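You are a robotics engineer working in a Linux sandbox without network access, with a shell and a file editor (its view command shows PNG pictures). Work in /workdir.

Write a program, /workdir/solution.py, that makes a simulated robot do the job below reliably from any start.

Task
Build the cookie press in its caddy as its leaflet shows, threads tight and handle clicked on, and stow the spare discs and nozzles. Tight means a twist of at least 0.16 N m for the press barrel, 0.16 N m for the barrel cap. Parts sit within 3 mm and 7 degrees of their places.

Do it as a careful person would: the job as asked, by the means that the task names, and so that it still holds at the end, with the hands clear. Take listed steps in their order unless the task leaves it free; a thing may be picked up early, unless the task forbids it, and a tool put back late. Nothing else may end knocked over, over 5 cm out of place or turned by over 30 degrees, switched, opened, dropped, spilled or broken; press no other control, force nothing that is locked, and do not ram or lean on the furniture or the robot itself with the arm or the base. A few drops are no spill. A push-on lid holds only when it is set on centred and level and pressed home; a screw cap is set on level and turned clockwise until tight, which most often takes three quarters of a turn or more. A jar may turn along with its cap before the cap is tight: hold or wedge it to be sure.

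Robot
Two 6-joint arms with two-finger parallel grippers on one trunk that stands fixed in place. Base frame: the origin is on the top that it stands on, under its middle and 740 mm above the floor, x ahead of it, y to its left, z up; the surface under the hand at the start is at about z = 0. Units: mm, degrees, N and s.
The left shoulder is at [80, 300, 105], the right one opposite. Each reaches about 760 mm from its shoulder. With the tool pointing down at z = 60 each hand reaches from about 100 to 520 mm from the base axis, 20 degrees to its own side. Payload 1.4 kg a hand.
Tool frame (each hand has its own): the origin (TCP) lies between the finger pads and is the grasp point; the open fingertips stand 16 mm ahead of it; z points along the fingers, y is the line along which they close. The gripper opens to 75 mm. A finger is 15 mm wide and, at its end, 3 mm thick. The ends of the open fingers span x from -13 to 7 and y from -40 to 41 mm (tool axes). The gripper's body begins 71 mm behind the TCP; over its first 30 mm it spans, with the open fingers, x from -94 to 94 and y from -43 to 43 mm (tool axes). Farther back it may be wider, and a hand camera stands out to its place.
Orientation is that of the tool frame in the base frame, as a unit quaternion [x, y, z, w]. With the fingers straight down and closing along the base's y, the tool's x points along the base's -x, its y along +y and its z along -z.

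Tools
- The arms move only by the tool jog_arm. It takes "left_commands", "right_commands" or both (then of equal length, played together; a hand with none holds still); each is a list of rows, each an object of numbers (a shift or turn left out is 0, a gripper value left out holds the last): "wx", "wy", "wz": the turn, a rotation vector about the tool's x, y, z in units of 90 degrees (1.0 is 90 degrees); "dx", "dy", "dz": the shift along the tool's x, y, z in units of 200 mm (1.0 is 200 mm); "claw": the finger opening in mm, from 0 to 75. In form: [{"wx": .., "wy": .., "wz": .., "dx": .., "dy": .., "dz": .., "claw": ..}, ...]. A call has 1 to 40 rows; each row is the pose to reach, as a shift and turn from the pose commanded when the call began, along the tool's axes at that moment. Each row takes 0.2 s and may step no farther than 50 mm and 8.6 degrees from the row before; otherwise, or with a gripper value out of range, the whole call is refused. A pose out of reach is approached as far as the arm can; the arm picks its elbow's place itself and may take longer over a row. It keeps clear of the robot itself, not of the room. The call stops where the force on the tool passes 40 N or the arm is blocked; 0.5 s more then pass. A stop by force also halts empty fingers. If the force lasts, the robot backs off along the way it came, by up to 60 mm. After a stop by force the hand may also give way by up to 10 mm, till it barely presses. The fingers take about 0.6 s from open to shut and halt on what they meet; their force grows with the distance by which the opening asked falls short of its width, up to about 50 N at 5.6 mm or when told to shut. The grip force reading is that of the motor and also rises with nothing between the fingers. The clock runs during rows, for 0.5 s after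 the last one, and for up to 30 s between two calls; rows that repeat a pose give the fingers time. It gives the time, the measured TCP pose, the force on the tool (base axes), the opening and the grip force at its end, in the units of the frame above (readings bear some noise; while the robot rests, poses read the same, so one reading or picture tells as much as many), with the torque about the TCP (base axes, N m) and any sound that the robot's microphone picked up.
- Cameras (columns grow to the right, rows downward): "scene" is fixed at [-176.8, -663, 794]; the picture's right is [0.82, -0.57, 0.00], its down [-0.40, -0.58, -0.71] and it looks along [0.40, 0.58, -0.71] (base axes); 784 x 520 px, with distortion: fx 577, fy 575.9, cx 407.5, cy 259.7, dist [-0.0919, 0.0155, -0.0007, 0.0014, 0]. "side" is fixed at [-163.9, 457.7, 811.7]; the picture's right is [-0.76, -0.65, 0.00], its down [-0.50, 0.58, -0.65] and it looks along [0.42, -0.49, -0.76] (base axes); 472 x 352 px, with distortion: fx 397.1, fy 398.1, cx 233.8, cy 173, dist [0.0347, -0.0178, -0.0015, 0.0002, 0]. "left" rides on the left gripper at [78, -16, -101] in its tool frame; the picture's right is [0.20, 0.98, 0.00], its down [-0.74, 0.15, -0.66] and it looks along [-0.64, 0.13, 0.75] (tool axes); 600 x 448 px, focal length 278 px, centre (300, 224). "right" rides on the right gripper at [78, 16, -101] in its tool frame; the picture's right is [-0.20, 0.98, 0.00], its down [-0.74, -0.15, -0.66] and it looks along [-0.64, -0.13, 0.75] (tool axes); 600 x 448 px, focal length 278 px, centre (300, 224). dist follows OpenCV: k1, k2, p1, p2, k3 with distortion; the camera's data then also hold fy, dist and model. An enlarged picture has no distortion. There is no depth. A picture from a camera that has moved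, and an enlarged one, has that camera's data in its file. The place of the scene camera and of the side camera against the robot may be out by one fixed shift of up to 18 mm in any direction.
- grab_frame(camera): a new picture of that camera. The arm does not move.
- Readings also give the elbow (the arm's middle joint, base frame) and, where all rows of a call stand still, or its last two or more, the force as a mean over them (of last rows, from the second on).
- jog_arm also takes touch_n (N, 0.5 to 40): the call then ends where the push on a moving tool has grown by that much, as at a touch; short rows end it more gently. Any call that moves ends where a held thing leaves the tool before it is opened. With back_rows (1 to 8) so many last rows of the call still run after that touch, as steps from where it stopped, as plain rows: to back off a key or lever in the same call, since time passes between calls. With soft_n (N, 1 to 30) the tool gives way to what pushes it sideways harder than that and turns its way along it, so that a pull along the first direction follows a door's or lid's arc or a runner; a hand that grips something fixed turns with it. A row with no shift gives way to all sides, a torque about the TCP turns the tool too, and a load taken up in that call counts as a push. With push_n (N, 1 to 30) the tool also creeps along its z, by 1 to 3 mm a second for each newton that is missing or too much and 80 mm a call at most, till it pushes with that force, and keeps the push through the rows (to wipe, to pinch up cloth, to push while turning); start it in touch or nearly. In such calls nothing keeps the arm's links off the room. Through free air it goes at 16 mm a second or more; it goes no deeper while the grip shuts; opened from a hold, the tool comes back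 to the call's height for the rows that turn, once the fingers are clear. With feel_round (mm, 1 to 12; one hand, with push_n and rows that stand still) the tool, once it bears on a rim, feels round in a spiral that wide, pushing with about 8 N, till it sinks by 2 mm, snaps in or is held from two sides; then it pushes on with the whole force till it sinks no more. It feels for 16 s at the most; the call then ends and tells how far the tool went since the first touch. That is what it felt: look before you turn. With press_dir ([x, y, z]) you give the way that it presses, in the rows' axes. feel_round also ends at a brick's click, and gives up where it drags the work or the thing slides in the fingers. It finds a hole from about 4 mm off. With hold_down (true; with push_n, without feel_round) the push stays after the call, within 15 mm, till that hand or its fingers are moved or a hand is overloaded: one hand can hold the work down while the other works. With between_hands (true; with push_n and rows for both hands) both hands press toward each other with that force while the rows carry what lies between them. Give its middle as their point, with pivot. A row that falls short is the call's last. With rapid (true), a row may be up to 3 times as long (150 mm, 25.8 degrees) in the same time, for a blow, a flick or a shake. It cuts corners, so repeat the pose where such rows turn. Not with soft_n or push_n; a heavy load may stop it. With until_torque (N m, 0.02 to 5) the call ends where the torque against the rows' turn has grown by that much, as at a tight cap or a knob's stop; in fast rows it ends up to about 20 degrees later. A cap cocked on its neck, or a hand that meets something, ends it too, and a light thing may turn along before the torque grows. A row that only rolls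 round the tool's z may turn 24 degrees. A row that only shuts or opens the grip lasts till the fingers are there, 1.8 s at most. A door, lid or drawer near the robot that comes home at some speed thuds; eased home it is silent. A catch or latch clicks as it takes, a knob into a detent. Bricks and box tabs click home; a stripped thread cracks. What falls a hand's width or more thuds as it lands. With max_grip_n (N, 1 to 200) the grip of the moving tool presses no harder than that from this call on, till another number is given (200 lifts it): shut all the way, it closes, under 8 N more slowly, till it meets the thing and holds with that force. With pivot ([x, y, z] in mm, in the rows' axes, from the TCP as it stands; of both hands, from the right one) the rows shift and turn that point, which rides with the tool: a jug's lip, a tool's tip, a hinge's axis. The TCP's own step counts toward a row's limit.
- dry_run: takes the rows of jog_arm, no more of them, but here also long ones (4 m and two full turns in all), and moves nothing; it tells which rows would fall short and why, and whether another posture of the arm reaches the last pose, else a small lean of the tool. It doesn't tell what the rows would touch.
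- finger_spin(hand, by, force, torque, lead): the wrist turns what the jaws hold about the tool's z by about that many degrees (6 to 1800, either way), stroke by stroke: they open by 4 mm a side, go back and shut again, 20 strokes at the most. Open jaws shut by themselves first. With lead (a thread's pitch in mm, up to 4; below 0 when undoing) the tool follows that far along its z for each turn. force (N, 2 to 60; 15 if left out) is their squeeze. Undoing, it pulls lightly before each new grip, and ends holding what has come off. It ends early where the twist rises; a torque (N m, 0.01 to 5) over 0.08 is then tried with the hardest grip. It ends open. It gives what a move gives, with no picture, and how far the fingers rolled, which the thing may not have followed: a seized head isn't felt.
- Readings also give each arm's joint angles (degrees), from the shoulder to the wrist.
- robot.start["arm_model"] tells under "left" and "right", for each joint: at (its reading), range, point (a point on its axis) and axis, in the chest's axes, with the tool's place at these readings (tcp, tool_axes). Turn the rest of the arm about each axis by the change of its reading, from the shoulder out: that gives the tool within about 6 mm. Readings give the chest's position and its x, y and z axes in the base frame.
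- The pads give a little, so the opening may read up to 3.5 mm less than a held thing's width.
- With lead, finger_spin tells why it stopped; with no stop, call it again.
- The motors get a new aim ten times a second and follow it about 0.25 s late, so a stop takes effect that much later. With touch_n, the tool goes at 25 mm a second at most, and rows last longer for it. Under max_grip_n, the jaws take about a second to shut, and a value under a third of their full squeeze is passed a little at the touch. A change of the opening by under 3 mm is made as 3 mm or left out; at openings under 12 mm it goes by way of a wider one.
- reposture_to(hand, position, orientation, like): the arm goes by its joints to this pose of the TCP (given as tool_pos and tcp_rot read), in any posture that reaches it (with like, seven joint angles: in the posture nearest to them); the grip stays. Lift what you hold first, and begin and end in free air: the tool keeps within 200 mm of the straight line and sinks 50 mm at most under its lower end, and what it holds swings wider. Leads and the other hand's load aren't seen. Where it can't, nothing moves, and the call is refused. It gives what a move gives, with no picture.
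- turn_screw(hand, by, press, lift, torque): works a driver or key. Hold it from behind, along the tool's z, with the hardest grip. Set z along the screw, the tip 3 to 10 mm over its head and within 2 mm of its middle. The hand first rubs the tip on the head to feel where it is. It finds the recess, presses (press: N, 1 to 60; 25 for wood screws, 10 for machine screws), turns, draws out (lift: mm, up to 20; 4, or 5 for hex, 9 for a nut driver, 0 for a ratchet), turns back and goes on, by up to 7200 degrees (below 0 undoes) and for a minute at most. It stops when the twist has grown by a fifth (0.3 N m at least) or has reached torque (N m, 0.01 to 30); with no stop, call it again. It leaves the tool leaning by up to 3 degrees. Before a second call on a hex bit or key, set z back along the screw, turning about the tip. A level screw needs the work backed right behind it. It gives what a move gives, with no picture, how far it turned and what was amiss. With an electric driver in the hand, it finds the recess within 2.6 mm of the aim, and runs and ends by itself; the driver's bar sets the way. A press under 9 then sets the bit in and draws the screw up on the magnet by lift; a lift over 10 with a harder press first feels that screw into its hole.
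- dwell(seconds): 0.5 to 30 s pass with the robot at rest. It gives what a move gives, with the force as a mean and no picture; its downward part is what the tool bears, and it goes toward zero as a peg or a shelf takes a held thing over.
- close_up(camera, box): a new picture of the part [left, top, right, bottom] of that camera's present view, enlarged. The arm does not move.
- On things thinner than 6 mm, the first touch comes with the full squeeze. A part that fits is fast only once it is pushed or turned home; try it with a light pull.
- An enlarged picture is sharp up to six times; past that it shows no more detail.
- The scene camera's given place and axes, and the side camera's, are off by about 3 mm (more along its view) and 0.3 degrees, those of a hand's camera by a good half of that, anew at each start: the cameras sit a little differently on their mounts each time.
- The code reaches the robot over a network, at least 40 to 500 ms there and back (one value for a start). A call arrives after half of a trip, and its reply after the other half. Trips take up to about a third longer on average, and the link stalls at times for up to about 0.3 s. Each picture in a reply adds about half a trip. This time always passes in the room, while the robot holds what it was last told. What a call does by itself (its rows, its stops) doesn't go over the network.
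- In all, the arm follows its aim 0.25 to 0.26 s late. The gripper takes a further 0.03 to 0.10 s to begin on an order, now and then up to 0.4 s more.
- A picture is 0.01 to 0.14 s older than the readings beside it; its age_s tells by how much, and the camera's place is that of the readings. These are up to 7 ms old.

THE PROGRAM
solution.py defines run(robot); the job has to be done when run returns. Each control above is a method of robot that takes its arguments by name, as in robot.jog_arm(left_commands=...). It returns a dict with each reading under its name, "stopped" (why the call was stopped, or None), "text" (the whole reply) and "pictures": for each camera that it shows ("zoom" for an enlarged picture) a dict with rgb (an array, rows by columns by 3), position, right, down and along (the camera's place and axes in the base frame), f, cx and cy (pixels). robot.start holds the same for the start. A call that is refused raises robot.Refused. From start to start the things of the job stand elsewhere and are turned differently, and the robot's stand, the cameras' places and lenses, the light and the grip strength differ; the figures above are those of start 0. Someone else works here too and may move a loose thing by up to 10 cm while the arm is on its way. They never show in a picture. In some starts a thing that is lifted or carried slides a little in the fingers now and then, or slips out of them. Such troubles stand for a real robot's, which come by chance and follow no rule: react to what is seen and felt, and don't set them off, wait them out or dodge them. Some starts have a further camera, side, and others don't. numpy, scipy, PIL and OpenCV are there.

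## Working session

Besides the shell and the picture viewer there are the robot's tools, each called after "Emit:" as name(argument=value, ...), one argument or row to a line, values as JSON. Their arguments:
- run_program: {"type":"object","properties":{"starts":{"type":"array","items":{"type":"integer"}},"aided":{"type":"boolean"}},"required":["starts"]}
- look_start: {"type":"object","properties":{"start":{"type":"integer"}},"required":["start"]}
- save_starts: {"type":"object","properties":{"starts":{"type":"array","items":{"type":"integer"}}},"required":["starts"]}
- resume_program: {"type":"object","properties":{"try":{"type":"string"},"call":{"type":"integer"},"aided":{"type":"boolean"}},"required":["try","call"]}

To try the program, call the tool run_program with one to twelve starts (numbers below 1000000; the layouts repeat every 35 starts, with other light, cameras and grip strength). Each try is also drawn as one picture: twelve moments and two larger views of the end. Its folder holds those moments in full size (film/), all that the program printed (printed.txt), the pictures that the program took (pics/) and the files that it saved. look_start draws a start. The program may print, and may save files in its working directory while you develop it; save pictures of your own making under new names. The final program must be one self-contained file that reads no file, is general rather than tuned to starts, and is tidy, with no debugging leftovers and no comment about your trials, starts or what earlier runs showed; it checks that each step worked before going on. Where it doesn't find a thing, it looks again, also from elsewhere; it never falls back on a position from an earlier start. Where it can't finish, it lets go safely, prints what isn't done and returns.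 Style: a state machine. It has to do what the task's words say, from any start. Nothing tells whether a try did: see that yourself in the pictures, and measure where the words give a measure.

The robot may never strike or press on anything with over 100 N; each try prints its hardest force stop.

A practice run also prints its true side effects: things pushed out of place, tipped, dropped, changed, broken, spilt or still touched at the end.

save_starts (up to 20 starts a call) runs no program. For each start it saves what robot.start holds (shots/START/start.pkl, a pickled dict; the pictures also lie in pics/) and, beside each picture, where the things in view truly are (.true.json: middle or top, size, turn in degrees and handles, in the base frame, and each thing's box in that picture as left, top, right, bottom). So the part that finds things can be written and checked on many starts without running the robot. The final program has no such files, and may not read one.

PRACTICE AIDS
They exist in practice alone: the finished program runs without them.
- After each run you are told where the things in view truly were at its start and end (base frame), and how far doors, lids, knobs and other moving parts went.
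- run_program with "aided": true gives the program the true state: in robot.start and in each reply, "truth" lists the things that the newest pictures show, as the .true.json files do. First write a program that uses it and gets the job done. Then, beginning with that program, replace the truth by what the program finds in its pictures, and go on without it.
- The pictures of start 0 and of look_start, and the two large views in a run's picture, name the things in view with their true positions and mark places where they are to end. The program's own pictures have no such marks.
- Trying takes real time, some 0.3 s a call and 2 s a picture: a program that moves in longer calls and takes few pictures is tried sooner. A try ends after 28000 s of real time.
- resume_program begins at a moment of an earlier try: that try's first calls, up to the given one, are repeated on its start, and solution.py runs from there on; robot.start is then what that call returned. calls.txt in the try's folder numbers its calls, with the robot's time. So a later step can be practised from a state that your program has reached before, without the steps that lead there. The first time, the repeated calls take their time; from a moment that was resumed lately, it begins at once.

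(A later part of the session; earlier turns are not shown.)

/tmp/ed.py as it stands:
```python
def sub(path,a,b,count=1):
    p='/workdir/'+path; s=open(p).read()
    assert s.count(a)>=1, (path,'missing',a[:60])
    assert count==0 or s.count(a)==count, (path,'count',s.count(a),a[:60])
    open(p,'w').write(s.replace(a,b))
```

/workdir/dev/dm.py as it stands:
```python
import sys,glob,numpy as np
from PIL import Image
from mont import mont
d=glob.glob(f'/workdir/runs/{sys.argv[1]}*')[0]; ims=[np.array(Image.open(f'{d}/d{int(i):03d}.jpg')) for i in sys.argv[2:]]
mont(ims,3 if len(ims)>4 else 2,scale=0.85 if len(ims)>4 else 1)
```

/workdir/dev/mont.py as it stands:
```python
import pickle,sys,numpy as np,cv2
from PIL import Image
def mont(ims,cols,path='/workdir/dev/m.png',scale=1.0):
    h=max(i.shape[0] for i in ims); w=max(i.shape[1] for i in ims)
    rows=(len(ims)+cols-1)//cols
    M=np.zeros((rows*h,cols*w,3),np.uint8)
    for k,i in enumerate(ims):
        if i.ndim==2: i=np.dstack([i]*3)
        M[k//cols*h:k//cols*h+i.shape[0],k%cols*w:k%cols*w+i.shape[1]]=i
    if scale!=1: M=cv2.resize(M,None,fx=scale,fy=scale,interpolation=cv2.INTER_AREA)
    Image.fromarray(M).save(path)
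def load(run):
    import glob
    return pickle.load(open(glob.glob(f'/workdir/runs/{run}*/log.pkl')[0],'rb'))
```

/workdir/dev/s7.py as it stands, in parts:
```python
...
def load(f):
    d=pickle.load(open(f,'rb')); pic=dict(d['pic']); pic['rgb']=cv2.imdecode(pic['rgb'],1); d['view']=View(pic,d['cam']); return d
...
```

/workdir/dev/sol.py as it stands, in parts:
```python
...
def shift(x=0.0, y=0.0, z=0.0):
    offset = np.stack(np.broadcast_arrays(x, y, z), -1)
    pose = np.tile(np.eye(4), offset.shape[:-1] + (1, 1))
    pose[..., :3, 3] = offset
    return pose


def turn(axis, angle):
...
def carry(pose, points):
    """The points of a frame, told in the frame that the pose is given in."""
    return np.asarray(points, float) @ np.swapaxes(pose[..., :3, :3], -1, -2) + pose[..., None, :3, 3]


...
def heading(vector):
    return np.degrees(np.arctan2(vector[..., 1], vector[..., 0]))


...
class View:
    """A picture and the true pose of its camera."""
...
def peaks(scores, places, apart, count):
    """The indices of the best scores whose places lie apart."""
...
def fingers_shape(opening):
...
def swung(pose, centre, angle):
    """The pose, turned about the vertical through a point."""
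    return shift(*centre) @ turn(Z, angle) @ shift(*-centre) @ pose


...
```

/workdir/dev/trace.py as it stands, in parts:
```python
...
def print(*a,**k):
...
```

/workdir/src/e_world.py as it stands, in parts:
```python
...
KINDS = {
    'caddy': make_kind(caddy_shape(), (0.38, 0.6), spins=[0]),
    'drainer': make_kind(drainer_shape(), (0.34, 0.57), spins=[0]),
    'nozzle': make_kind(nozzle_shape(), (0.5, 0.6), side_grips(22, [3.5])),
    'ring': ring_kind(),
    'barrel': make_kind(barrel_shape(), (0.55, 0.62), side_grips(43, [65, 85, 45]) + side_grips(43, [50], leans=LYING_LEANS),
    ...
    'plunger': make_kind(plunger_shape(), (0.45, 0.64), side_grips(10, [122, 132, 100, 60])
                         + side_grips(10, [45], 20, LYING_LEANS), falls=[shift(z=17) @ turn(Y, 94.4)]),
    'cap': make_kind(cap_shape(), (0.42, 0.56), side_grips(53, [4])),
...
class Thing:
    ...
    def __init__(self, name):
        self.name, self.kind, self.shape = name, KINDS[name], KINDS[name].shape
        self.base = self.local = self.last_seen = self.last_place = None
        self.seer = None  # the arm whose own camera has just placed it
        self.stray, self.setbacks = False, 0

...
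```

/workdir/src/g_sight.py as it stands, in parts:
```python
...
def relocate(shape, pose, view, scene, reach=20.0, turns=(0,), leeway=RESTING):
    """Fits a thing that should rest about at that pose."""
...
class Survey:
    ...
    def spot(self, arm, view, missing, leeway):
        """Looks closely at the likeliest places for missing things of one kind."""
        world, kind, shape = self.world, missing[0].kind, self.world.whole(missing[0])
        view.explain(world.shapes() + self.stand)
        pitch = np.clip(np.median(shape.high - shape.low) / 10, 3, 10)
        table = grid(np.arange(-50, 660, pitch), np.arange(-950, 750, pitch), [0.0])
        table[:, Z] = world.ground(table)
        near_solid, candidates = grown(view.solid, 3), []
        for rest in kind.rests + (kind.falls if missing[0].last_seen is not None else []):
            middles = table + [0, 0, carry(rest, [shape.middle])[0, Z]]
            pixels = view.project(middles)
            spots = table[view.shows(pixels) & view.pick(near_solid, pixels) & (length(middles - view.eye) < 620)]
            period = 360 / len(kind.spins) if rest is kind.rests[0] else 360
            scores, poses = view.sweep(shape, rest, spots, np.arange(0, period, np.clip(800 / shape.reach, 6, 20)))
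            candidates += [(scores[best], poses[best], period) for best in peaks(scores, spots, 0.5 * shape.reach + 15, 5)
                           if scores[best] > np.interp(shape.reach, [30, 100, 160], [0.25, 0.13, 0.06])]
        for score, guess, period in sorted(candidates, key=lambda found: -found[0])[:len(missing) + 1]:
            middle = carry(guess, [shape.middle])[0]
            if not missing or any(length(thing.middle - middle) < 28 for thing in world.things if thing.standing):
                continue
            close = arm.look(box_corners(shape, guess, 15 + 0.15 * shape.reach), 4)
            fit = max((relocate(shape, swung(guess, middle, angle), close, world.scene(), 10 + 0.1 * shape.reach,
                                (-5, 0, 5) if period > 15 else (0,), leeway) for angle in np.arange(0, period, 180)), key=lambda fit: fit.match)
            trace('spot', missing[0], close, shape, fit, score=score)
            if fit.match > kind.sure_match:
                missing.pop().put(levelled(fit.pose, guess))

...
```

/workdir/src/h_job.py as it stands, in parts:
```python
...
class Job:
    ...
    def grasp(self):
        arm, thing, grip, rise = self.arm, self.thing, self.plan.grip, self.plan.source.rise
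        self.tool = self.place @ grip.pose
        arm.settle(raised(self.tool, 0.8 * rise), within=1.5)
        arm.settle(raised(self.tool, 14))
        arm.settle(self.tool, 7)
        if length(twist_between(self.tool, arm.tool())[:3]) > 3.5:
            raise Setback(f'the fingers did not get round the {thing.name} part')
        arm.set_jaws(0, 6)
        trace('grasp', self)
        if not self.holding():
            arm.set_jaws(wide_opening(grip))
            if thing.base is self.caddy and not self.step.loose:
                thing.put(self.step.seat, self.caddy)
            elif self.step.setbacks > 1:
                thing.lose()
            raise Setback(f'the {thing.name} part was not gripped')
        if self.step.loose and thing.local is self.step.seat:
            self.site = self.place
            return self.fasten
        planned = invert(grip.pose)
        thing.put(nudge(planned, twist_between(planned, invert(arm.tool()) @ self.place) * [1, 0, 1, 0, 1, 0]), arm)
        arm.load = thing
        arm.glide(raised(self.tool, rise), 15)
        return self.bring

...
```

```bash
cd /workdir; grep -v -E 'CHECKP|== (choose|recover|vet|approach)' runs/046_start80/log.txt | sed 's/  */ /g; s/ real=.*//' | cut -c1-150 | head -90
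```

```text
0 clock 10:27:06
161 plan ring right lean -15 final 55 from [ 376.5 -149.8 0. ]
164 [0] approach ring m=0.72 moved [ 4.6 -2.2 -1.4] err [ 2.2 2.4 -1.4] tilt 0 incaddy [141.1 223.5 14. ]
164 == grasp ring t=None
169 grasp 45.6 [-0.4 0.1 -0.9 -0.2 0.1 0.3]
170 == bring ring t=338.4
172 [1] refit caddy m=0.53 moved [-0.9 0.6 -3.5 0.1 -1.8 0.6] 
172 [2] in hand ring m=0.62 moved [-1. -0.1 1.1 -0.3 0.8 0.4] err [-0.6 -0.1 -1.4] tilt 1 incaddy [ 1. 0. 61.]
172 == insert ring t=None
176 [3] refit caddy m=0.61 moved [ 0.2 1.3 -2. 0.3 0.2 -0.2] 
181 down -5.0 [ 0.3 3.1 9. 1. 0.7 -0.1] [ 1.5 -1.4 7.6] 
183 down stirred [-0.1 2.9 9. 1.3 0.4 0.1] [-0.3 -0.4 5.4] 
185 down stirred [ 0.4 -0.1 1.6 0.6 0.2 0.1] [ 0.3 -0.4 1. ] 
185 == release ring t=369.0
188 == check ring t=372.7
189 [4] refit caddy m=0.51 moved [ 0.2 -2.5 -3.3 0.1 -1.8 0.1] 
189 [5] check ring m=0.55 off [-0.3 1.5 2.3 0.1 2.6 -0.3] err [0.4 0.5 2.2] tilt 0 incaddy [-1. -0. 28.]
189 plan plunger left lean 40 final 37 from [ 153.1 -209.5 0. ]
192 [6] approach plunger m=0.85 moved [ 3.3 1. -1. ] err [ 1.8 3.3 -1. ] tilt 0 incaddy [197.1 -2.6 80. ]
192 == grasp plunger t=None
201 grasp 8.8 [-0. 0.3 1.1 0. -0. -0.1]
202 INJECT drop
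205 == bring plunger t=403.3
206 !! Setback: the plunger part has left the hand
206 == seek plunger t=407.4
210 [7] spot plunger m=0.55 score 0.18 at [ 604.6 -178.7 17. ] err [364.4 -29.6 -8.1] tilt 89 incaddy [136.9 4.4 19. ]
211 [8] spot plunger m=0.64 score 0.17 at [ 156.1 -231. 17. ] err [ 4.6 -0.2 -7.9] tilt 89 incaddy [136.9 4.4 19. ]
215 [9] spot plunger m=0.47 score 0.29 at [ 144.8 -253.5 16.7] err [ 42.6 -156.4 -8.7] tilt 89 incaddy [136.9 4.4 19. ]
219 [10] spot plunger m=0.64 score 0.34 at [ 432.4 -188.7 19.5] err [280.2 42.2 -4. ] tilt 89 incaddy [136.9 4.4 19. ]
219 == review plunger t=None
221 [11] approach plunger m=0.58 moved [ 5. -5.7 0.9] err [286.5 36.4 -6.4] tilt 89 incaddy [136.9 4.4 19. ]
225 !! Setback: there is no way to take the plunger part to its place
225 == review plunger t=None
227 [12] approach plunger m=0.55 moved [ 8.3 40. -0.5] err [294.9 76.3 -8.4] tilt 89 incaddy [136.9 4.4 19. ]
227 !! Setback: the plunger part is not where it was
227 == seek plunger t=None
230 [13] spot plunger m=0.63 score 0.18 at [ 439.5 -186.9 17.3] err [289.4 43.8 -6.7] tilt 89 incaddy [136.9 4.4 19. ]
233 [14] spot plunger m=0.57 score 0.21 at [ 141.1 -253.5 16.9] err [ 40.7 -154.3 -8.3] tilt 89 incaddy [136.9 4.4 19. ]
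234 [15] spot plunger m=0.35 score 0.19 at [ 154.1 -142.1 13.7] err [-6.8 9.4 74.7] tilt 89 incaddy [136.9 4.4 19. ]
237 [16] spot plunger m=0.25 score 0.22 at [ 328.1 -234.9 16.5] err [ 234.3 -127. -9.6] tilt 89 incaddy [136.9 4.4 19. ]
238 [17] spot plunger m=0.44 score 0.17 at [ 164.1 -112.8 16. ] err [ 1.8 -41. -9.8] tilt 89 incaddy [136.9 4.4 19. ]
241 [18] spot plunger m=0.64 score 0.43 at [ 352.8 -557.4 17.8] err [ 112.8 -413.3 -7.2] tilt 89 incaddy [136.9 4.4 19. ]
241 == review plunger t=None
244 [19] approach plunger m=0.53 moved [ 22.8 -10.5 1.4] err [ 135.4 -421.2 -6.3] tilt 89 incaddy [136.9 4.4 19. ]
244 !! Setback: the plunger part is not where it was
244 == seek plunger t=None
247 [20] spot plunger m=0.38 score 0.40 at [ 697.8 -558.2 15.7] err [ 458. -413.9 -10. ] tilt 89 incaddy [136.9 4.4 19. ]
248 [21] spot plunger m=0.49 score 0.31 at [ 454.1 -562.8 15.9] err [ 373.3 -414.4 -9.1] tilt 89 incaddy [136.9 4.4 19. ]
251 [22] spot plunger m=0.54 score 0.36 at [ 249.3 -390.9 -0.3] err [ 90.1 -240.6 60.7] tilt 89 incaddy [136.9 4.4 19. ]
252 [23] spot plunger m=0.46 score 0.32 at [ 474.4 -771.9 15.6] err [ 319. -700. -9.5] tilt 89 incaddy [136.9 4.4 19. ]
256 [24] spot plunger m=0.45 score 0.35 at [ 215.7 -359.6 17.1] err [ 17.2 -137.9 -8.1] tilt 89 incaddy [136.9 4.4 19. ]
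257 [25] spot plunger m=0.33 score 0.30 at [ 156. -226.5 -1.6] err [ -6.3 -74.7 59.4] tilt 89 incaddy [136.9 4.4 19. ]
261 [26] spot plunger m=0.68 score 0.21 at [456.5 188.8 16.7] err [298.9 260.7 -8.3] tilt 89 incaddy [136.9 4.4 19. ]
261 plan plunger right lean 940 stop [340. 43. 0.] 171 from [456.5 188.8 17. ]
263 [27] approach plunger m=0.46 moved [ 6.5 -0.8 -0.2] err [298.3 260. -8.4] tilt 89 incaddy [136.9 4.4 19. ]
263 !! Setback: the plunger part is not where it was
263 == seek plunger t=None
266 [28] spot plunger m=0.29 score 0.21 at [437.4 148.6 17.1] err [344.9 341.8 -8.5] tilt 89 incaddy [136.9 4.4 19. ]
269 [29] spot plunger m=0.32 score 0.21 at [341.9 493.9 17.2] err [226.8 579.8 -7.6] tilt 89 incaddy [136.9 4.4 19. ]
270 [30] spot plunger m=0.28 score 0.19 at [395.1 401.6 16.8] err [244.7 474. -8.4] tilt 89 incaddy [136.9 4.4 19. ]
273 [31] spot plunger m=0.45 score 0.23 at [ 300.5 -379.6 16.8] err [ 74.9 -182. -8.3] tilt 89 incaddy [136.9 4.4 19. ]
274 [32] spot plunger m=0.43 score 0.22 at [ 32.1 -19.8 -1.1] err [-126. 130.5 59.9] tilt 89 incaddy [136.9 4.4 19. ]
278 [33] spot plunger m=0.41 score 0.43 at [ 153. -217.1 17.3] err [ 34.1 -133.7 -7.3] tilt 89 incaddy [136.9 4.4 19. ]
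279 [34] spot plunger m=0.44 score 0.20 at [ 156.2 -238.5 16.6] err [-0.6 -7.3 -8.4] tilt 89 incaddy [136.9 4.4 19. ]
282 [35] spot plunger m=0.41 score 0.22 at [ 155.9 -167.4 -0. ] err [ -6.1 -16. 60.9] tilt 89 incaddy [136.9 4.4 19. ]
283 [36] spot plunger m=0.32 score 0.19 at [ 498. -290.5 16.9] err [ 415.6 -154.9 -8.3] tilt 89 incaddy [136.9 4.4 19. ]
287 [37] spot plunger m=0.28 score 0.26 at [394.2 438.3 16. ] err [310.9 609.4 -10.9] tilt 89 incaddy [136.9 4.4 19. ]
288 [38] spot plunger m=0.40 score 0.16 at [461.6 427.7 17. ] err [379.5 593.8 -8.4] tilt 89 incaddy [136.9 4.4 19. ]
291 [39] spot plunger m=0.42 score 0.53 at [ 420. -557.5 16.8] err [ 338.7 -414.6 -8.9] tilt 89 incaddy [136.9 4.4 19. ]
292 [40] spot plunger m=0.36 score 0.40 at [ 540.5 -556. 17. ] err [ 459.3 -413.4 -8.7] tilt 89 incaddy [136.9 4.4 19. ]
296 [41] spot plunger m=0.24 score 0.45 at [ 99.5 597.5 16.9] err [-84. 825.4 -8.3] tilt 89 incaddy [136.9 4.4 19. ]
297 [42] spot plunger m=0.34 score 0.38 at [432.7 464.3 15.8] err [322.4 677.7 -10.4] tilt 89 incaddy [136.9 4.4 19. ]
302 [43] spot plunger m=0.20 score 0.29 at [ 81.7 463.8 17.1] err [-141. 665.3 -8.1] tilt 89 incaddy [136.9 4.4 19. ]
303 [44] spot plunger m=0.46 score 0.26 at [458. 68.7 16.7] err [304.5 299.6 -8.5] tilt 89 incaddy [136.9 4.4 19. ]
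303 plan plunger right lean 940 stop [340. 43. 0.] 201 from [456.5 188.8 17. ]
306 [45] approach plunger m=0.44 moved [ 5.7 -23.7 1.6] err [299.2 237. -6.5] tilt 89 incaddy [136.9 4.4 19. ]
306 !! Setback: the plunger part is not where it was
306 == seek plunger t=None
312 [46] spot plunger m=0.36 score 0.19 at [497.4 536. 17.1] err [329.9 608.1 -7.9] tilt 89 incaddy [136.9 4.4 19. ]
316 [47] spot plunger m=0.38 score 0.19 at [ 144.5 -202.3 17.2] err [ 21.4 -121.2 -8.2] tilt 89 incaddy [136.9 4.4 19. ]
319 [48] spot plunger m=0.63 score 0.41 at [ 358.3 -557.1 18. ] err [ 118.4 -413. -7. ] tilt 89 incaddy [136.9 4.4 19. ]
320 [49] spot plunger m=0.71 score 0.29 at [464.9 171.6 17. ] err [303.2 243.4 -8.1] tilt 89 incaddy [136.9 4.4 19. ]
320 plan plunger right lean 940 stop [270. 43. 0.] 203 from [464.9 171.6 17. ]
322 [50] approach plunger m=0.44 moved [ 21.7 -13.4 0.3] err [311.8 231.3 -7.7] tilt 89 incaddy [136.9 4.4 19. ]
322 !! Setback: the plunger part is not where it was
323 == seek plunger t=831.1
329 [51] spot plunger m=0.36 score 0.18 at [ 174.1 -152.5 17.1] err [ -8.1 -77.8 -8. ] tilt 89 incaddy [136.9 4.4 19. ]
330 [52] spot plunger m=0.40 score 0.17 at [137. -72.6 19.7] err [-1.3 2.2 -3.2] tilt 89 incaddy [136.9 4.4 19. ]
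333 [53] spot plunger m=0.44 score 0.37 at [ 215.5 -360.5 17. ] err [ 18.2 -138.3 -8.3] tilt 89 incaddy [136.9 4.4 19. ]
334 [54] spot plunger m=0.34 score 0.30 at [ 157.1 -225.9 -1.6] err [ -5.1 -74.7 59.3] tilt 89 incaddy [136.9 4.4 19. ]
```

```bash
cd /workdir; grep -v -E 'CHECKP|== (choose|recover|vet|approach)' runs/046_start80/log.txt | sed 's/  */ /g; s/ real=.*//' | cut -c1-150 | tail -n +91 | grep -v 'spot plunger m=0.[1-5]' | head -50; cd dev; python dm.py 046_start80 8 10 52 49
```

```text
338 [55] spot plunger m=0.69 score 0.23 at [455.7 189.9 17. ] err [298.3 261.7 -8. ] tilt 89 incaddy [136.9 4.4 19. ]
338 plan plunger right lean 940 stop [270. 43. 0.] 258 from [455.7 189.9 17. ]
340 [56] approach plunger m=0.46 moved [ 7.5 -7.9 -1.1] err [298.3 253.9 -9.4] tilt 89 incaddy [136.9 4.4 19. ]
340 !! Setback: the plunger part is not where it was
340 == seek plunger t=None
351 [61] spot plunger m=0.67 score 0.18 at [ 155.4 -229.2 16.8] err [-0.1 2. -7.9] tilt 89 incaddy [136.9 4.4 19. ]
351 plan plunger right lean 1090 stop [ 430.6 -195. 17. ] 265 from [ 155.4 -229.2 17. ]
353 [62] approach plunger m=0.67 moved [ 0.8 -0.7 -1.7] err [-0.4 1.4 -7.9] tilt 89 incaddy [136.9 4.4 19. ]
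353 == grasp plunger t=None
358 grasp 8.8 [ 0.1 0. 0.3 0. -0. 0.1]
359 == bring plunger t=986.2
361 [63] in hand plunger m=0.75 moved [-0.1 -0.2 1.8 -3.2 0.8 -0.5] err [ 1.3 -2.2 -0.2] tilt 89 incaddy [256.7 246.5 60. ]
361 == set_down plunger t=None
370 plan plunger right lean 1060 stop [ 445. -307. 0.] 144 from [ 430.6 -195. 17. ]
372 [64] approach plunger m=0.77 moved [-6.5 1.2 0.4] err [ 1.9 -3.3 0.3] tilt 95 incaddy [256.7 247.5 11. ]
372 == grasp plunger t=None
377 grasp 8.8 [-0.2 0.4 -1.2 -0.1 0. 0.2]
378 == bring plunger t=1030.9
380 [65] in hand plunger m=0.79 moved [-0.7 0.2 -0.2 0.1 -0.3 -0. ] err [ 0.1 -0.2 3.6] tilt 2 incaddy [296.1 283.2 188. ]
380 == set_down plunger t=None
393 plan plunger right lean 40 final 29 from [ 445. -307. 0.]
395 [66] approach plunger m=0.84 moved [ 5.2 -0.2 1. ] err [ 0.9 -0.5 1. ] tilt 0 incaddy [296. 291.2 80. ]
395 == grasp plunger t=None
405 grasp 8.8 [ 0.4 -0.7 0.2 -0. -0.1 -0.1]
406 END
406 == bring plunger t=1075.1
407 == witness plunger t=1080.6
409 [67] refit caddy m=0.80 moved [-0.5 0.6 0.9 -0.3 -0.3 -0.2] 
411 [68] refit caddy m=0.80 moved [-0.1 0.8 0.1 -0.3 -0.4 -0.1] 
412 [69] in hand plunger m=0.83 moved [ 1.1 -0.5 2.1 0.2 0.3 -0. ] err [ 0.9 -0.5 1.4] tilt 1 incaddy [ 1. 1. 255.]
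412 == insert plunger t=1095.8
417 down 105.0 [ -0.1 -0.1 104.8 -0.2 -0.2 -0.1] [-0.8 0.5 -0.2] 
418 down 92.0 [ 0.4 -0.1 92.4 -0.1 -0.3 -0.3] [-0.3 0.9 0.7] 
419 down 79.0 [-0. -0.3 78.9 -0.2 -0.1 -0.2] [0.4 0.6 0. ] 
420 down 66.0 [ 0.2 0.2 66.3 -0.1 -0.2 -0.2] [0.2 0.7 0.6] 
421 down 53.0 [-0.2 0.2 52.8 -0.1 -0.2 -0.2] [-0.5 0.8 0.4] 
422 down 40.0 [-0.8 -0.8 40.1 -0.1 -0.2 -0.2] [ 0.5 -1.3 -0.5] 
423 down 27.0 [-0.3 -0.2 26.9 -0.2 -0.2 -0.1] [0.9 1.2 0.3] 
424 down 14.0 [ 0. -0.2 13.4 -0.2 -0.1 -0.2] [0.8 1.1 0.1] 
425 down 1.0 [-0.1 -0.2 1.5 -0.1 -0.2 -0.2] [0.5 1. 0.4] 
426 down -5.0 [ 0.6 1.7 -1.8 0.5 -0.3 -0.2] [0.5 1.1 0.6] 
426 == release plunger t=1114.3
429 == check plunger t=1119.7
431 [70] refit caddy m=0.53 moved [-3.6 2.1 -1. -0.1 0.7 0. ] 
431 [71] check plunger m=0.83 off [ 0.2 -0.3 -0.4 2.2 -1.1 0. ] err [-0.3 -3.3 3.5] tilt 1 incaddy [ 0. -1. 119.]
433 !! The press is built and the spare parts are stowed.
433 clock 10:47:00 rss 405
```

View /workdir/dev/m.png

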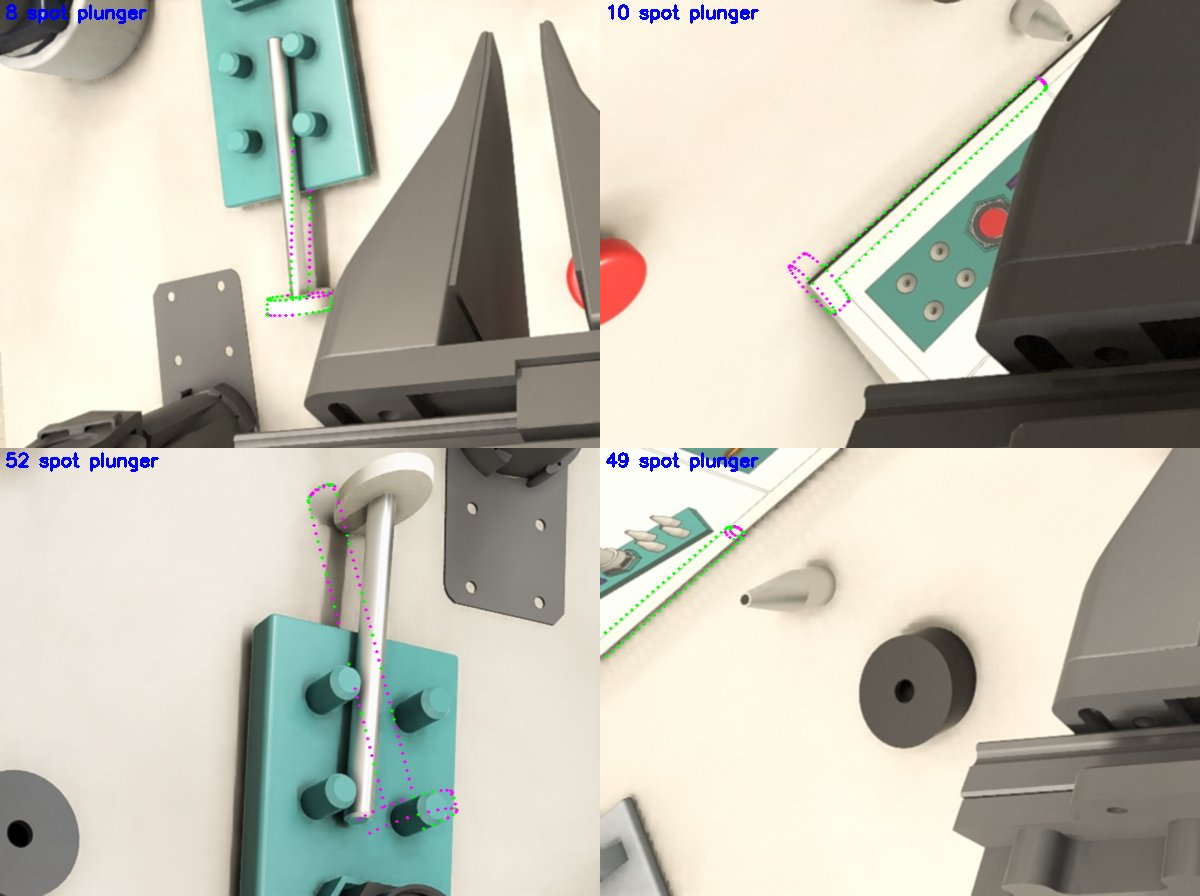

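```bash
cd /workdir; cat > /tmp/e.py <<'EOF'
exec(open('/tmp/ed.py').read())
H='src/h_job.py'; E='src/e_world.py'; G='src/g_sight.py'
sub(G,"""        for rest in kind.rests + (kind.falls if missing[0].last_seen is not None else []):
""","""        rests = [(rest, kind.sure_match) for rest in kind.rests]
        rests += [(fall, kind.sure_match + 0.08) for fall in kind.falls if missing[0].handled]
        for rest, enough in rests:
""")
sub(G,"""            candidates += [(scores[best], poses[best], period) for best in peaks(scores, spots, 0.5 * shape.reach + 15, 5)
""","""            candidates += [(scores[best], poses[best], period, enough)
                           for best in peaks(scores, spots, 0.5 * shape.reach + 15, 5)
""")
sub(G,"for score, guess, period in sorted(candidates, key=lambda found: -found[0])[:len(missing) + 1]:","for score, guess, period, enough in sorted(candidates, key=lambda found: -found[0])[:len(missing) + len(rests)]:")
sub(G,"            if fit.match > kind.sure_match:\n","            if fit.match > enough:\n")
sub(E,"self.stray, self.setbacks = False, 0","self.stray, self.handled, self.setbacks = False, False, 0")
sub(E,"falls=[shift(z=17) @ turn(Y, 94.4)]","falls=shift(z=17) @ turn(Y, [94.4, 89])")
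sub(H,"        arm.load = thing\n","        arm.load, thing.handled = thing, True\n")
EOF
python /tmp/e.py; cd dev; cat > t1.py <<'EOF'
from ld import *
import pickle
for n in(8,34,52,61,62,64,10,18,26,49,55):
    d=pickle.load(open(f'../runs/046_start80/d{n:03d}.pkl','rb'))
    pic=dict(d['pic']); pic['rgb']=cv2.imdecode(pic['rgb'],-1); v=View(pic,d['cam']); tool=d['tool']; K=KINDS['plunger']
    scene=[(KINDS[k].shape,p) for k,p,me,b in d['things'] if p is not None and not me]+[(fingers_shape(d['opening']),tool)]
    out=[]
    for fall in K.falls:
        p=d['fit'][0]; g=shift(*p[:2,3])@turn(Z,heading(p[:3,Z]))@fall; mid=carry(g,[K.shape.middle])[0]
        out.append(max(relocate(K.shape,swung(g,mid,a),v,scene,18,(-5,0,5)).match for a in(0,180)))
    print(n,np.round(out,2).tolist())
EOF
python t1.py; cd ..; dev/mk.sh ck.py trace.py
```

```text
8 [0.79, 0.78]
34 [0.67, 0.79]
52 [0.72, 0.43]
61 [0.67, 0.65]
62 [0.67, 0.64]
64 [0.77, 0.73]
10 [0.64, 0.66]
18 [0.65, 0.65]
26 [0.68, 0.66]
49 [0.74, 0.69]
55 [0.69, 0.69]
```

Emit:
run_program(
  starts=[235573,117659,658935,286676,15742,839293,249264,468820],
  aided=true,
)

```text
start 235573: the program ran to its end; ended at 1438 s after 693 calls; force stops 0; side effects: none; picture: runs/047_start235573/film.png
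truly, at the start (base frame, mm): cookie press caddy middle [291.0, -208.0, 14.0], turned -88.0 degrees; six-sided foot ring middle [156.0, -294.0, 14.0], turned 162.0 degrees; red pattern disc middle [348.0, 42.0, 18.0], turned -66.0 degrees; green pattern disc middle [448.0, 52.0, 26.0], turned -66.0 degrees; blue pattern disc middle [382.0, 88.0, 26.0], turned -66.0 degrees; yellow pattern disc middle [407.0, 33.0, 26.0], turned -66.0 degrees; purple pattern disc middle [423.0, 106.0, 26.0], turned -66.0 degrees; plunger middle [310.0, -442.0, 80.0], turned -172.0 degrees; icing nozzle middle [392.0, 194.0, 20.0], turned 172.0 degrees; icing nozzle middle [228.0, 224.0, 20.0], turned 155.0 degrees; icing nozzle middle [207.0, -172.0, 20.0], turned 173.0 degrees; icing nozzle middle [398.0, -198.0, 20.0], turned -7.0 degrees; press barrel middle [436.0, -350.0, 25.0], turned -7.0 degrees; barrel cap middle [371.0, -534.0, 9.0], turned 105.0 degrees; plunger handle middle [110.0, -464.0, 14.0], turned -154.0 degrees; square post middle [370.0, 370.0, 93.0], turned -90.0 degrees
truly, at the end (base frame, mm): cookie press caddy middle [291.0, -208.0, 14.0], turned -88.0 degrees; six-sided foot ring middle [291.0, -208.0, 28.0], turned -149.0 degrees; red pattern disc middle [291.0, -208.0, 41.0], turned -45.0 degrees; green pattern disc middle [310.0, -91.0, 34.0], turned -88.0 degrees; blue pattern disc middle [313.0, -145.0, 34.0], turned -88.0 degrees; yellow pattern disc middle [267.0, -93.0, 34.0], turned 92.0 degrees; purple pattern disc middle [268.0, -143.0, 34.0], turned -88.0 degrees; plunger middle [290.0, -208.0, 123.0], turned -117.0 degrees; icing nozzle middle [319.0, -322.0, 34.0], turned 71.0 degrees; icing nozzle middle [273.0, -323.0, 34.0], turned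 178.0 degrees; icing nozzle middle [271.0, -275.0, 34.0], turned 151.0 degrees; icing nozzle middle [317.0, -273.0, 34.0], turned -19.0 degrees; press barrel middle [291.0, -208.0, 95.0], turned 139.0 degrees; barrel cap middle [291.0, -208.0, 155.0], turned 167.0 degrees; plunger handle middle [290.0, -208.0, 205.0], turned -30.0 degrees; square post middle [370.0, 370.0, 93.0], turned -90.0 degrees
Setback: the yellow part is not in its place
Setback: the yellow part did not go in
Setback: there is no way to take the nozzle part to its place
Setback: there is no way to take the nozzle part to its place
The press is built and the spare parts are stowed.

start 117659: the program ran to its end; ended at 1317 s after 620 calls; force stops 0; side effects: none; picture: runs/047_start117659/film.png
truly, at the start (base frame, mm): cookie press caddy middle [309.0, -403.0, 14.0], turned -90.0 degrees; six-sided foot ring middle [187.0, -552.0, 14.0], turned 161.0 degrees; red pattern disc middle [263.0, -105.0, 18.0], turned -114.0 degrees; green pattern disc middle [337.0, -172.0, 26.0], turned -114.0 degrees; blue pattern disc middle [320.0, -99.0, 26.0], turned -114.0 degrees; yellow pattern disc middle [296.0, -154.0, 26.0], turned -114.0 degrees; purple pattern disc middle [361.0, -117.0, 26.0], turned -114.0 degrees; plunger middle [443.0, -668.0, 80.0], turned 87.0 degrees; icing nozzle middle [423.0, 3.0, 20.0], turned 159.0 degrees; icing nozzle middle [587.0, -98.0, 20.0], turned -49.0 degrees; icing nozzle middle [146.0, -84.0, 20.0], turned -115.0 degrees; icing nozzle middle [424.0, -458.0, 20.0], turned -35.0 degrees; press barrel middle [32.0, -642.0, 25.0], turned 118.0 degrees; barrel cap middle [221.0, -704.0, 9.0], turned 53.0 degrees; plunger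 handle middle [362.0, -690.0, 14.0], turned -62.0 degrees; square post middle [370.0, 170.0, 93.0], turned -90.0 degrees
truly, at the end (base frame, mm): cookie press caddy middle [309.0, -403.0, 14.0], turned -90.0 degrees; six-sided foot ring middle [309.0, -403.0, 28.0], turned -151.0 degrees; red pattern disc middle [309.0, -403.0, 41.0], turned -176.0 degrees; green pattern disc middle [333.0, -287.0, 34.0], turned -91.0 degrees; blue pattern disc middle [333.0, -341.0, 34.0], turned -90.0 degrees; yellow pattern disc middle [288.0, -287.0, 34.0], turned -89.0 degrees; purple pattern disc middle [288.0, -340.0, 34.0], turned -89.0 degrees; plunger middle [309.0, -402.0, 123.0], turned 107.0 degrees; icing nozzle middle [333.0, -517.0, 34.0], turned 160.0 degrees; icing nozzle middle [287.0, -469.0, 34.0], turned -114.0 degrees; icing nozzle middle [333.0, -469.0, 34.0], turned 106.0 degrees; icing nozzle middle [287.0, -517.0, 34.0], turned -121.0 degrees; press barrel middle [309.0, -403.0, 95.0], turned 59.0 degrees; barrel cap middle [309.0, -403.0, 155.0], turned 92.0 degrees; plunger handle middle [309.0, -402.0, 205.0], turned -32.0 degrees; square post middle [370.0, 170.0, 93.0], turned -90.0 degrees
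Setback: there is no way to take the nozzle part to its place
The press is built and the spare parts are stowed.

start 658935: the program ran to its end; ended at 1222 s after 626 calls; force stops 0; side effects: none; picture: runs/047_start658935/film.png
truly, at the start (base frame, mm): cookie press caddy middle [228.0, 85.0, 14.0], turned 13.0 degrees; six-sided foot ring middle [177.0, -229.0, 14.0], turned 171.0 degrees; red pattern disc middle [323.0, 308.0, 18.0], turned -84.0 degrees; green pattern disc middle [420.0, 286.0, 26.0], turned -84.0 degrees; blue pattern disc middle [370.0, 341.0, 26.0], turned -84.0 degrees; yellow pattern disc middle [376.0, 282.0, 26.0], turned -84.0 degrees; purple pattern disc middle [415.0, 346.0, 26.0], turned -84.0 degrees; plunger middle [364.0, -407.0, 80.0], turned -26.0 degrees; icing nozzle middle [558.0, 261.0, 20.0], turned -167.0 degrees; icing nozzle middle [226.0, 481.0, 20.0], turned -87.0 degrees; icing nozzle middle [194.0, 275.0, 20.0], turned 117.0 degrees; icing nozzle middle [225.0, 228.0, 20.0], turned -77.0 degrees; press barrel middle [459.0, -281.0, 25.0], turned 139.0 degrees; barrel cap middle [295.0, -138.0, 9.0], turned -131.0 degrees; plunger handle middle [282.0, -330.0, 14.0], turned 98.0 degrees; disc drainer middle [368.0, 313.0, 10.0], turned -84.0 degrees
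truly, at the end (base frame, mm): cookie press caddy middle [228.0, 85.0, 14.0], turned 13.0 degrees; six-sided foot ring middle [228.0, 85.0, 28.0], turned 73.0 degrees; red pattern disc middle [228.0, 84.0, 41.0], turned -137.0 degrees; green pattern disc middle [107.0, 82.0, 34.0], turned -167.0 degrees; blue pattern disc middle [162.0, 95.0, 34.0], turned -167.0 degrees; yellow pattern disc middle [118.0, 39.0, 34.0], turned -167.0 degrees; purple pattern disc middle [171.0, 51.0, 34.0], turned -167.0 degrees; plunger middle [228.0, 84.0, 123.0], turned 118.0 degrees; icing nozzle middle [334.0, 134.0, 34.0], turned 176.0 degrees; icing nozzle middle [344.0, 89.0, 34.0], turned 34.0 degrees; icing nozzle middle [297.0, 78.0, 34.0], turned 48.0 degrees; icing nozzle middle [287.0, 123.0, 34.0], turned -116.0 degrees; press barrel middle [228.0, 85.0, 95.0], turned -27.0 degrees; barrel cap middle [228.0, 85.0, 155.0], turned -124.0 degrees; plunger handle middle [228.0, 84.0, 205.0], turned -164.0 degrees; disc drainer middle [371.0, 313.0, 10.0], turned -85.0 degrees
Setback: there is no way to take the plunger part to its place
Setback: there is no way to take the plunger part to its place
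Setback: the plunger part did not go in
The press is built and the spare parts are stowed.

start 286676: the program ran to its end; ended at 1186 s after 610 calls; force stops 0; side effects: none; picture: runs/047_start286676/film.png
truly, at the start (base frame, mm): cookie press caddy middle [327.0, -127.0, 14.0], turned -5.0 degrees; six-sided foot ring middle [196.0, -295.0, 14.0], turned -56.0 degrees; red pattern disc middle [344.0, 157.0, 18.0], turned -101.0 degrees; green pattern disc middle [432.0, 108.0, 26.0], turned -101.0 degrees; blue pattern disc middle [399.0, 176.0, 26.0], turned -101.0 degrees; yellow pattern disc middle [387.0, 117.0, 26.0], turned -101.0 degrees; purple pattern disc middle [443.0, 167.0, 26.0], turned -101.0 degrees; plunger middle [290.0, -236.0, 80.0], turned 44.0 degrees; icing nozzle middle [282.0, 310.0, 20.0], turned 117.0 degrees; icing nozzle middle [324.0, 19.0, 20.0], turned 152.0 degrees; icing nozzle middle [123.0, 32.0, 20.0], turned 60.0 degrees; icing nozzle middle [271.0, 375.0, 20.0], turned -108.0 degrees; press barrel middle [346.0, -371.0, 25.0], turned -82.0 degrees; barrel cap middle [217.0, 86.0, 9.0], turned -106.0 degrees; plunger handle middle [235.0, -21.0, 14.0], turned 10.0 degrees; disc drainer middle [389.0, 149.0, 10.0], turned -101.0 degrees
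truly, at the end (base frame, mm): cookie press caddy middle [327.0, -127.0, 14.0], turned -5.0 degrees; six-sided foot ring middle [327.0, -127.0, 28.0], turned -6.0 degrees; red pattern disc middle [326.0, -127.0, 41.0], turned -132.0 degrees; green pattern disc middle [209.0, -92.0, 34.0], turned 175.0 degrees; blue pattern disc middle [263.0, -96.0, 34.0], turned 176.0 degrees; yellow pattern disc middle [209.0, -137.0, 34.0], turned -5.0 degrees; purple pattern disc middle [262.0, -142.0, 34.0], turned -5.0 degrees; plunger middle [326.0, -128.0, 123.0], turned 55.0 degrees; icing nozzle middle [442.0, -114.0, 34.0], turned 52.0 degrees; icing nozzle middle [394.0, -109.0, 34.0], turned 163.0 degrees; icing nozzle middle [390.0, -155.0, 34.0], turned 8.0 degrees; icing nozzle middle [438.0, -159.0, 34.0], turned 134.0 degrees; press barrel middle [327.0, -127.0, 95.0], turned -83.0 degrees; barrel cap middle [327.0, -127.0, 155.0], turned -140.0 degrees; plunger handle middle [326.0, -128.0, 205.0], turned -16.0 degrees; drilled rail middle [350.0, 490.0, 12.0], turned 0.0 degrees
The press is built and the spare parts are stowed.

start 15742: the program ran to its end; ended at 1255 s after 656 calls; force stops 0; side effects: none; picture: runs/047_start15742/film.png
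truly, at the start (base frame, mm): cookie press caddy middle [304.0, -513.0, 14.0], turned -85.0 degrees; six-sided foot ring middle [109.0, -835.0, 14.0], turned -91.0 degrees; red pattern disc middle [213.0, -232.0, 18.0], turned -109.0 degrees; green pattern disc middle [292.0, -293.0, 26.0], turned -109.0 degrees; blue pattern disc middle [269.0, -222.0, 26.0], turned -109.0 degrees; yellow pattern disc middle [250.0, -278.0, 26.0], turned -109.0 degrees; purple pattern disc middle [312.0, -236.0, 26.0], turned -109.0 degrees; plunger middle [503.0, -798.0, 80.0], turned 14.0 degrees; icing nozzle middle [386.0, -202.0, 20.0], turned 171.0 degrees; icing nozzle middle [426.0, -182.0, 20.0], turned -6.0 degrees; icing nozzle middle [441.0, -298.0, 20.0], turned 148.0 degrees; icing nozzle middle [163.0, -471.0, 20.0], turned 164.0 degrees; press barrel middle [93.0, -585.0, 25.0], turned 115.0 degrees; barrel cap middle [426.0, -492.0, 9.0], turned -26.0 degrees; plunger handle middle [410.0, -611.0, 14.0], turned -56.0 degrees; slate base middle [330.0, 300.0, 20.0], turned -90.0 degrees
truly, at the end (base frame, mm): cookie press caddy middle [304.0, -513.0, 14.0], turned -85.0 degrees; six-sided foot ring middle [304.0, -513.0, 28.0], turned -26.0 degrees; red pattern disc middle [304.0, -512.0, 41.0], turned -146.0 degrees; green pattern disc middle [318.0, -391.0, 34.0], turned 95.0 degrees; blue pattern disc middle [322.0, -445.0, 34.0], turned 95.0 degrees; yellow pattern disc middle [274.0, -396.0, 34.0], turned 95.0 degrees; purple pattern disc middle [278.0, -449.0, 34.0], turned 95.0 degrees; plunger middle [304.0, -512.0, 123.0], turned 29.0 degrees; icing nozzle middle [337.0, -624.0, 34.0], turned 159.0 degrees; icing nozzle middle [291.0, -629.0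, 34.0], turned -71.0 degrees; icing nozzle middle [287.0, -580.0, 34.0], turned 53.0 degrees; icing nozzle middle [333.0, -577.0, 34.0], turned 177.0 degrees; press barrel middle [304.0, -513.0, 95.0], turned 48.0 degrees; barrel cap middle [304.0, -513.0, 155.0], turned -40.0 degrees; plunger handle middle [304.0, -512.0, 205.0], turned -24.0 degrees; disc drainer middle [255.0, -247.0, 10.0], turned -109.0 degrees
Setback: the fingers did not get round the ring part
Setback: the fingers did not get round the plunger part
Setback: the right arm cannot reach there
Setback: the fingers did not get round the plunger part
The press is built and the spare parts are stowed.

start 839293: the program ran to its end; ended at 1251 s after 618 calls; force stops 0; side effects: none; picture: runs/047_start839293/film.png
truly, at the start (base frame, mm): cookie press caddy middle [309.0, -103.0, 14.0], turned -94.0 degrees; six-sided foot ring middle [444.0, -101.0, 14.0], turned 84.0 degrees; red pattern disc middle [329.0, 141.0, 18.0], turned -94.0 degrees; green pattern disc middle [422.0, 104.0, 26.0], turned -94.0 degrees; blue pattern disc middle [380.0, 167.0, 26.0], turned -94.0 degrees; yellow pattern disc middle [377.0, 107.0, 26.0], turned -94.0 degrees; purple pattern disc middle [425.0, 164.0, 26.0], turned -94.0 degrees; plunger middle [136.0, -353.0, 80.0], turned -140.0 degrees; icing nozzle middle [400.0, 272.0, 20.0], turned 156.0 degrees; icing nozzle middle [191.0, 139.0, 20.0], turned 112.0 degrees; icing nozzle middle [181.0, -56.0, 20.0], turned 15.0 degrees; icing nozzle middle [257.0, 169.0, 20.0], turned -34.0 degrees; press barrel middle [350.0, -359.0, 25.0], turned 131.0 degrees; barrel cap middle [239.0, -337.0, 9.0], turned -108.0 degrees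; plunger handle middle [476.0, -381.0, 14.0], turned 0.0 degrees; drilled rail middle [350.0, 390.0, 12.0], turned 0.0 degrees
truly, at the end (base frame, mm): cookie press caddy middle [309.0, -103.0, 14.0], turned -94.0 degrees; six-sided foot ring middle [309.0, -103.0, 28.0], turned 25.0 degrees; red pattern disc middle [309.0, -103.0, 41.0], turned -117.0 degrees; green pattern disc middle [340.0, 11.0, 34.0], turned -94.0 degrees; blue pattern disc middle [337.0, -41.0, 34.0], turned -94.0 degrees; yellow pattern disc middle [297.0, 14.0, 34.0], turned -94.0 degrees; purple pattern disc middle [294.0, -38.0, 34.0], turned 87.0 degrees; plunger middle [308.0, -103.0, 123.0], turned -67.0 degrees; icing nozzle middle [278.0, -215.0, 34.0], turned 100.0 degrees; icing nozzle middle [282.0, -167.0, 34.0], turned -69.0 degrees; icing nozzle middle [328.0, -171.0, 34.0], turned -25.0 degrees; icing nozzle middle [325.0, -218.0, 34.0], turned -89.0 degrees; press barrel middle [309.0, -103.0, 95.0], turned 160.0 degrees; barrel cap middle [309.0, -103.0, 155.0], turned -27.0 degrees; plunger handle middle [308.0, -103.0, 205.0], turned 41.0 degrees; square post middle [370.0, 470.0, 93.0], turned -90.0 degrees
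Setback: the nozzle part is not where it was
Setback: there is no way to take the nozzle part to its place
Setback: the nozzle part did not go in
The press is built and the spare parts are stowed.

start 249264: the program ran to its end; ended at 1314 s after 596 calls; force stops 0; side effects: none; picture: runs/047_start249264/film.png
truly, at the start (base frame, mm): cookie press caddy middle [187.0, -131.0, 14.0], turned -97.0 degrees; six-sided foot ring middle [474.0, -290.0, 14.0], turned 170.0 degrees; red pattern disc middle [324.0, 26.0, 18.0], turned -82.0 degrees; green pattern disc middle [423.0, 8.0, 26.0], turned -82.0 degrees; blue pattern disc middle [370.0, 61.0, 26.0], turned -82.0 degrees; yellow pattern disc middle [378.0, 2.0, 26.0], turned -82.0 degrees; purple pattern disc middle [414.0, 68.0, 26.0], turned -82.0 degrees; plunger middle [200.0, -520.0, 80.0], turned -23.0 degrees; icing nozzle middle [483.0, -174.0, 20.0], turned -64.0 degrees; icing nozzle middle [134.0, 195.0, 20.0], turned 0.0 degrees; icing nozzle middle [369.0, 164.0, 20.0], turned 129.0 degrees; icing nozzle middle [314.0, -174.0, 20.0], turned 39.0 degrees; press barrel middle [360.0, -329.0, 25.0], turned 24.0 degrees; barrel cap middle [393.0, -206.0, 9.0], turned -108.0 degrees; plunger handle middle [154.0, -393.0, 14.0], turned -10.0 degrees; square post middle [370.0, 370.0, 93.0], turned -90.0 degrees
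truly, at the end (base frame, mm): cookie press caddy middle [187.0, -131.0, 14.0], turned -97.0 degrees; six-sided foot ring middle [187.0, -131.0, 28.0], turned -98.0 degrees; red pattern disc middle [187.0, -131.0, 41.0], turned -54.0 degrees; green pattern disc middle [224.0, -17.0, 34.0], turned -95.0 degrees; blue pattern disc middle [219.0, -68.0, 34.0], turned -97.0 degrees; yellow pattern disc middle [180.0, -13.0, 34.0], turned -96.0 degrees; purple pattern disc middle [174.0, -66.0, 34.0], turned -96.0 degrees; plunger middle [186.0, -131.0, 123.0], turned 84.0 degrees; icing nozzle middle [151.0, -241.0, 34.0], turned 159.0 degrees; icing nozzle middle [157.0, -194.0, 34.0], turned -17.0 degrees; icing nozzle middle [197.0, -247.0, 34.0], turned 167.0 degrees; icing nozzle middle [203.0, -199.0, 34.0], turned 89.0 degrees; press barrel middle [187.0, -131.0, 95.0], turned -108.0 degrees; barrel cap middle [187.0, -131.0, 155.0], turned -75.0 degrees; plunger handle middle [186.0, -131.0, 205.0], turned 167.0 degrees; square post middle [370.0, 370.0, 93.0], turned -90.0 degrees
Setback: the nozzle part is not where it was
The press is built and the spare parts are stowed.

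start 468820: the program ran to its end; ended at 1122 s after 600 calls; force stops 0; side effects: none; picture: runs/047_start468820/film.png
truly, at the start (base frame, mm): cookie press caddy middle [295.0, -60.0, 14.0], turned -91.0 degrees; six-sided foot ring middle [187.0, -242.0, 14.0], turned -101.0 degrees; red pattern disc middle [324.0, 228.0, 18.0], turned -93.0 degrees; green pattern disc middle [417.0, 191.0, 26.0], turned -93.0 degrees; blue pattern disc middle [375.0, 254.0, 26.0], turned -93.0 degrees; yellow pattern disc middle [372.0, 194.0, 26.0], turned -93.0 degrees; purple pattern disc middle [420.0, 251.0, 26.0], turned -93.0 degrees; plunger middle [116.0, -124.0, 80.0], turned 64.0 degrees; icing nozzle middle [310.0, 362.0, 20.0], turned 34.0 degrees; icing nozzle middle [142.0, 180.0, 20.0], turned -24.0 degrees; icing nozzle middle [184.0, -86.0, 20.0], turned -171.0 degrees; icing nozzle middle [256.0, 291.0, 20.0], turned 128.0 degrees; press barrel middle [366.0, -269.0, 25.0], turned 176.0 degrees; barrel cap middle [413.0, 30.0, 9.0], turned 49.0 degrees; plunger handle middle [404.0, -383.0, 14.0], turned 119.0 degrees; disc drainer middle [369.0, 226.0, 10.0], turned -93.0 degrees
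truly, at the end (base frame, mm): cookie press caddy middle [295.0, -60.0, 14.0], turned -92.0 degrees; six-sided foot ring middle [295.0, -60.0, 28.0], turned -33.0 degrees; red pattern disc middle [295.0, -60.0, 41.0], turned 131.0 degrees; green pattern disc middle [322.0, 56.0, 34.0], turned -91.0 degrees; blue pattern disc middle [321.0, 3.0, 34.0], turned 89.0 degrees; yellow pattern disc middle [279.0, 60.0, 34.0], turned -92.0 degrees; purple pattern disc middle [277.0, 5.0, 34.0], turned 89.0 degrees; plunger middle [295.0, -60.0, 123.0], turned 91.0 degrees; icing nozzle middle [270.0, -174.0, 34.0], turned -59.0 degrees; icing nozzle middle [271.0, -126.0, 34.0], turned -81.0 degrees; icing nozzle middle [317.0, -127.0, 34.0], turned 76.0 degrees; icing nozzle middle [316.0, -174.0, 34.0], turned 44.0 degrees; press barrel middle [295.0, -60.0, 95.0], turned 162.0 degrees; barrel cap middle [295.0, -60.0, 155.0], turned 42.0 degrees; plunger handle middle [295.0, -60.0, 205.0], turned -179.0 degrees; disc drainer middle [368.0, 226.0, 10.0], turned -94.0 degrees
The press is built and the spare parts are stowed.
```

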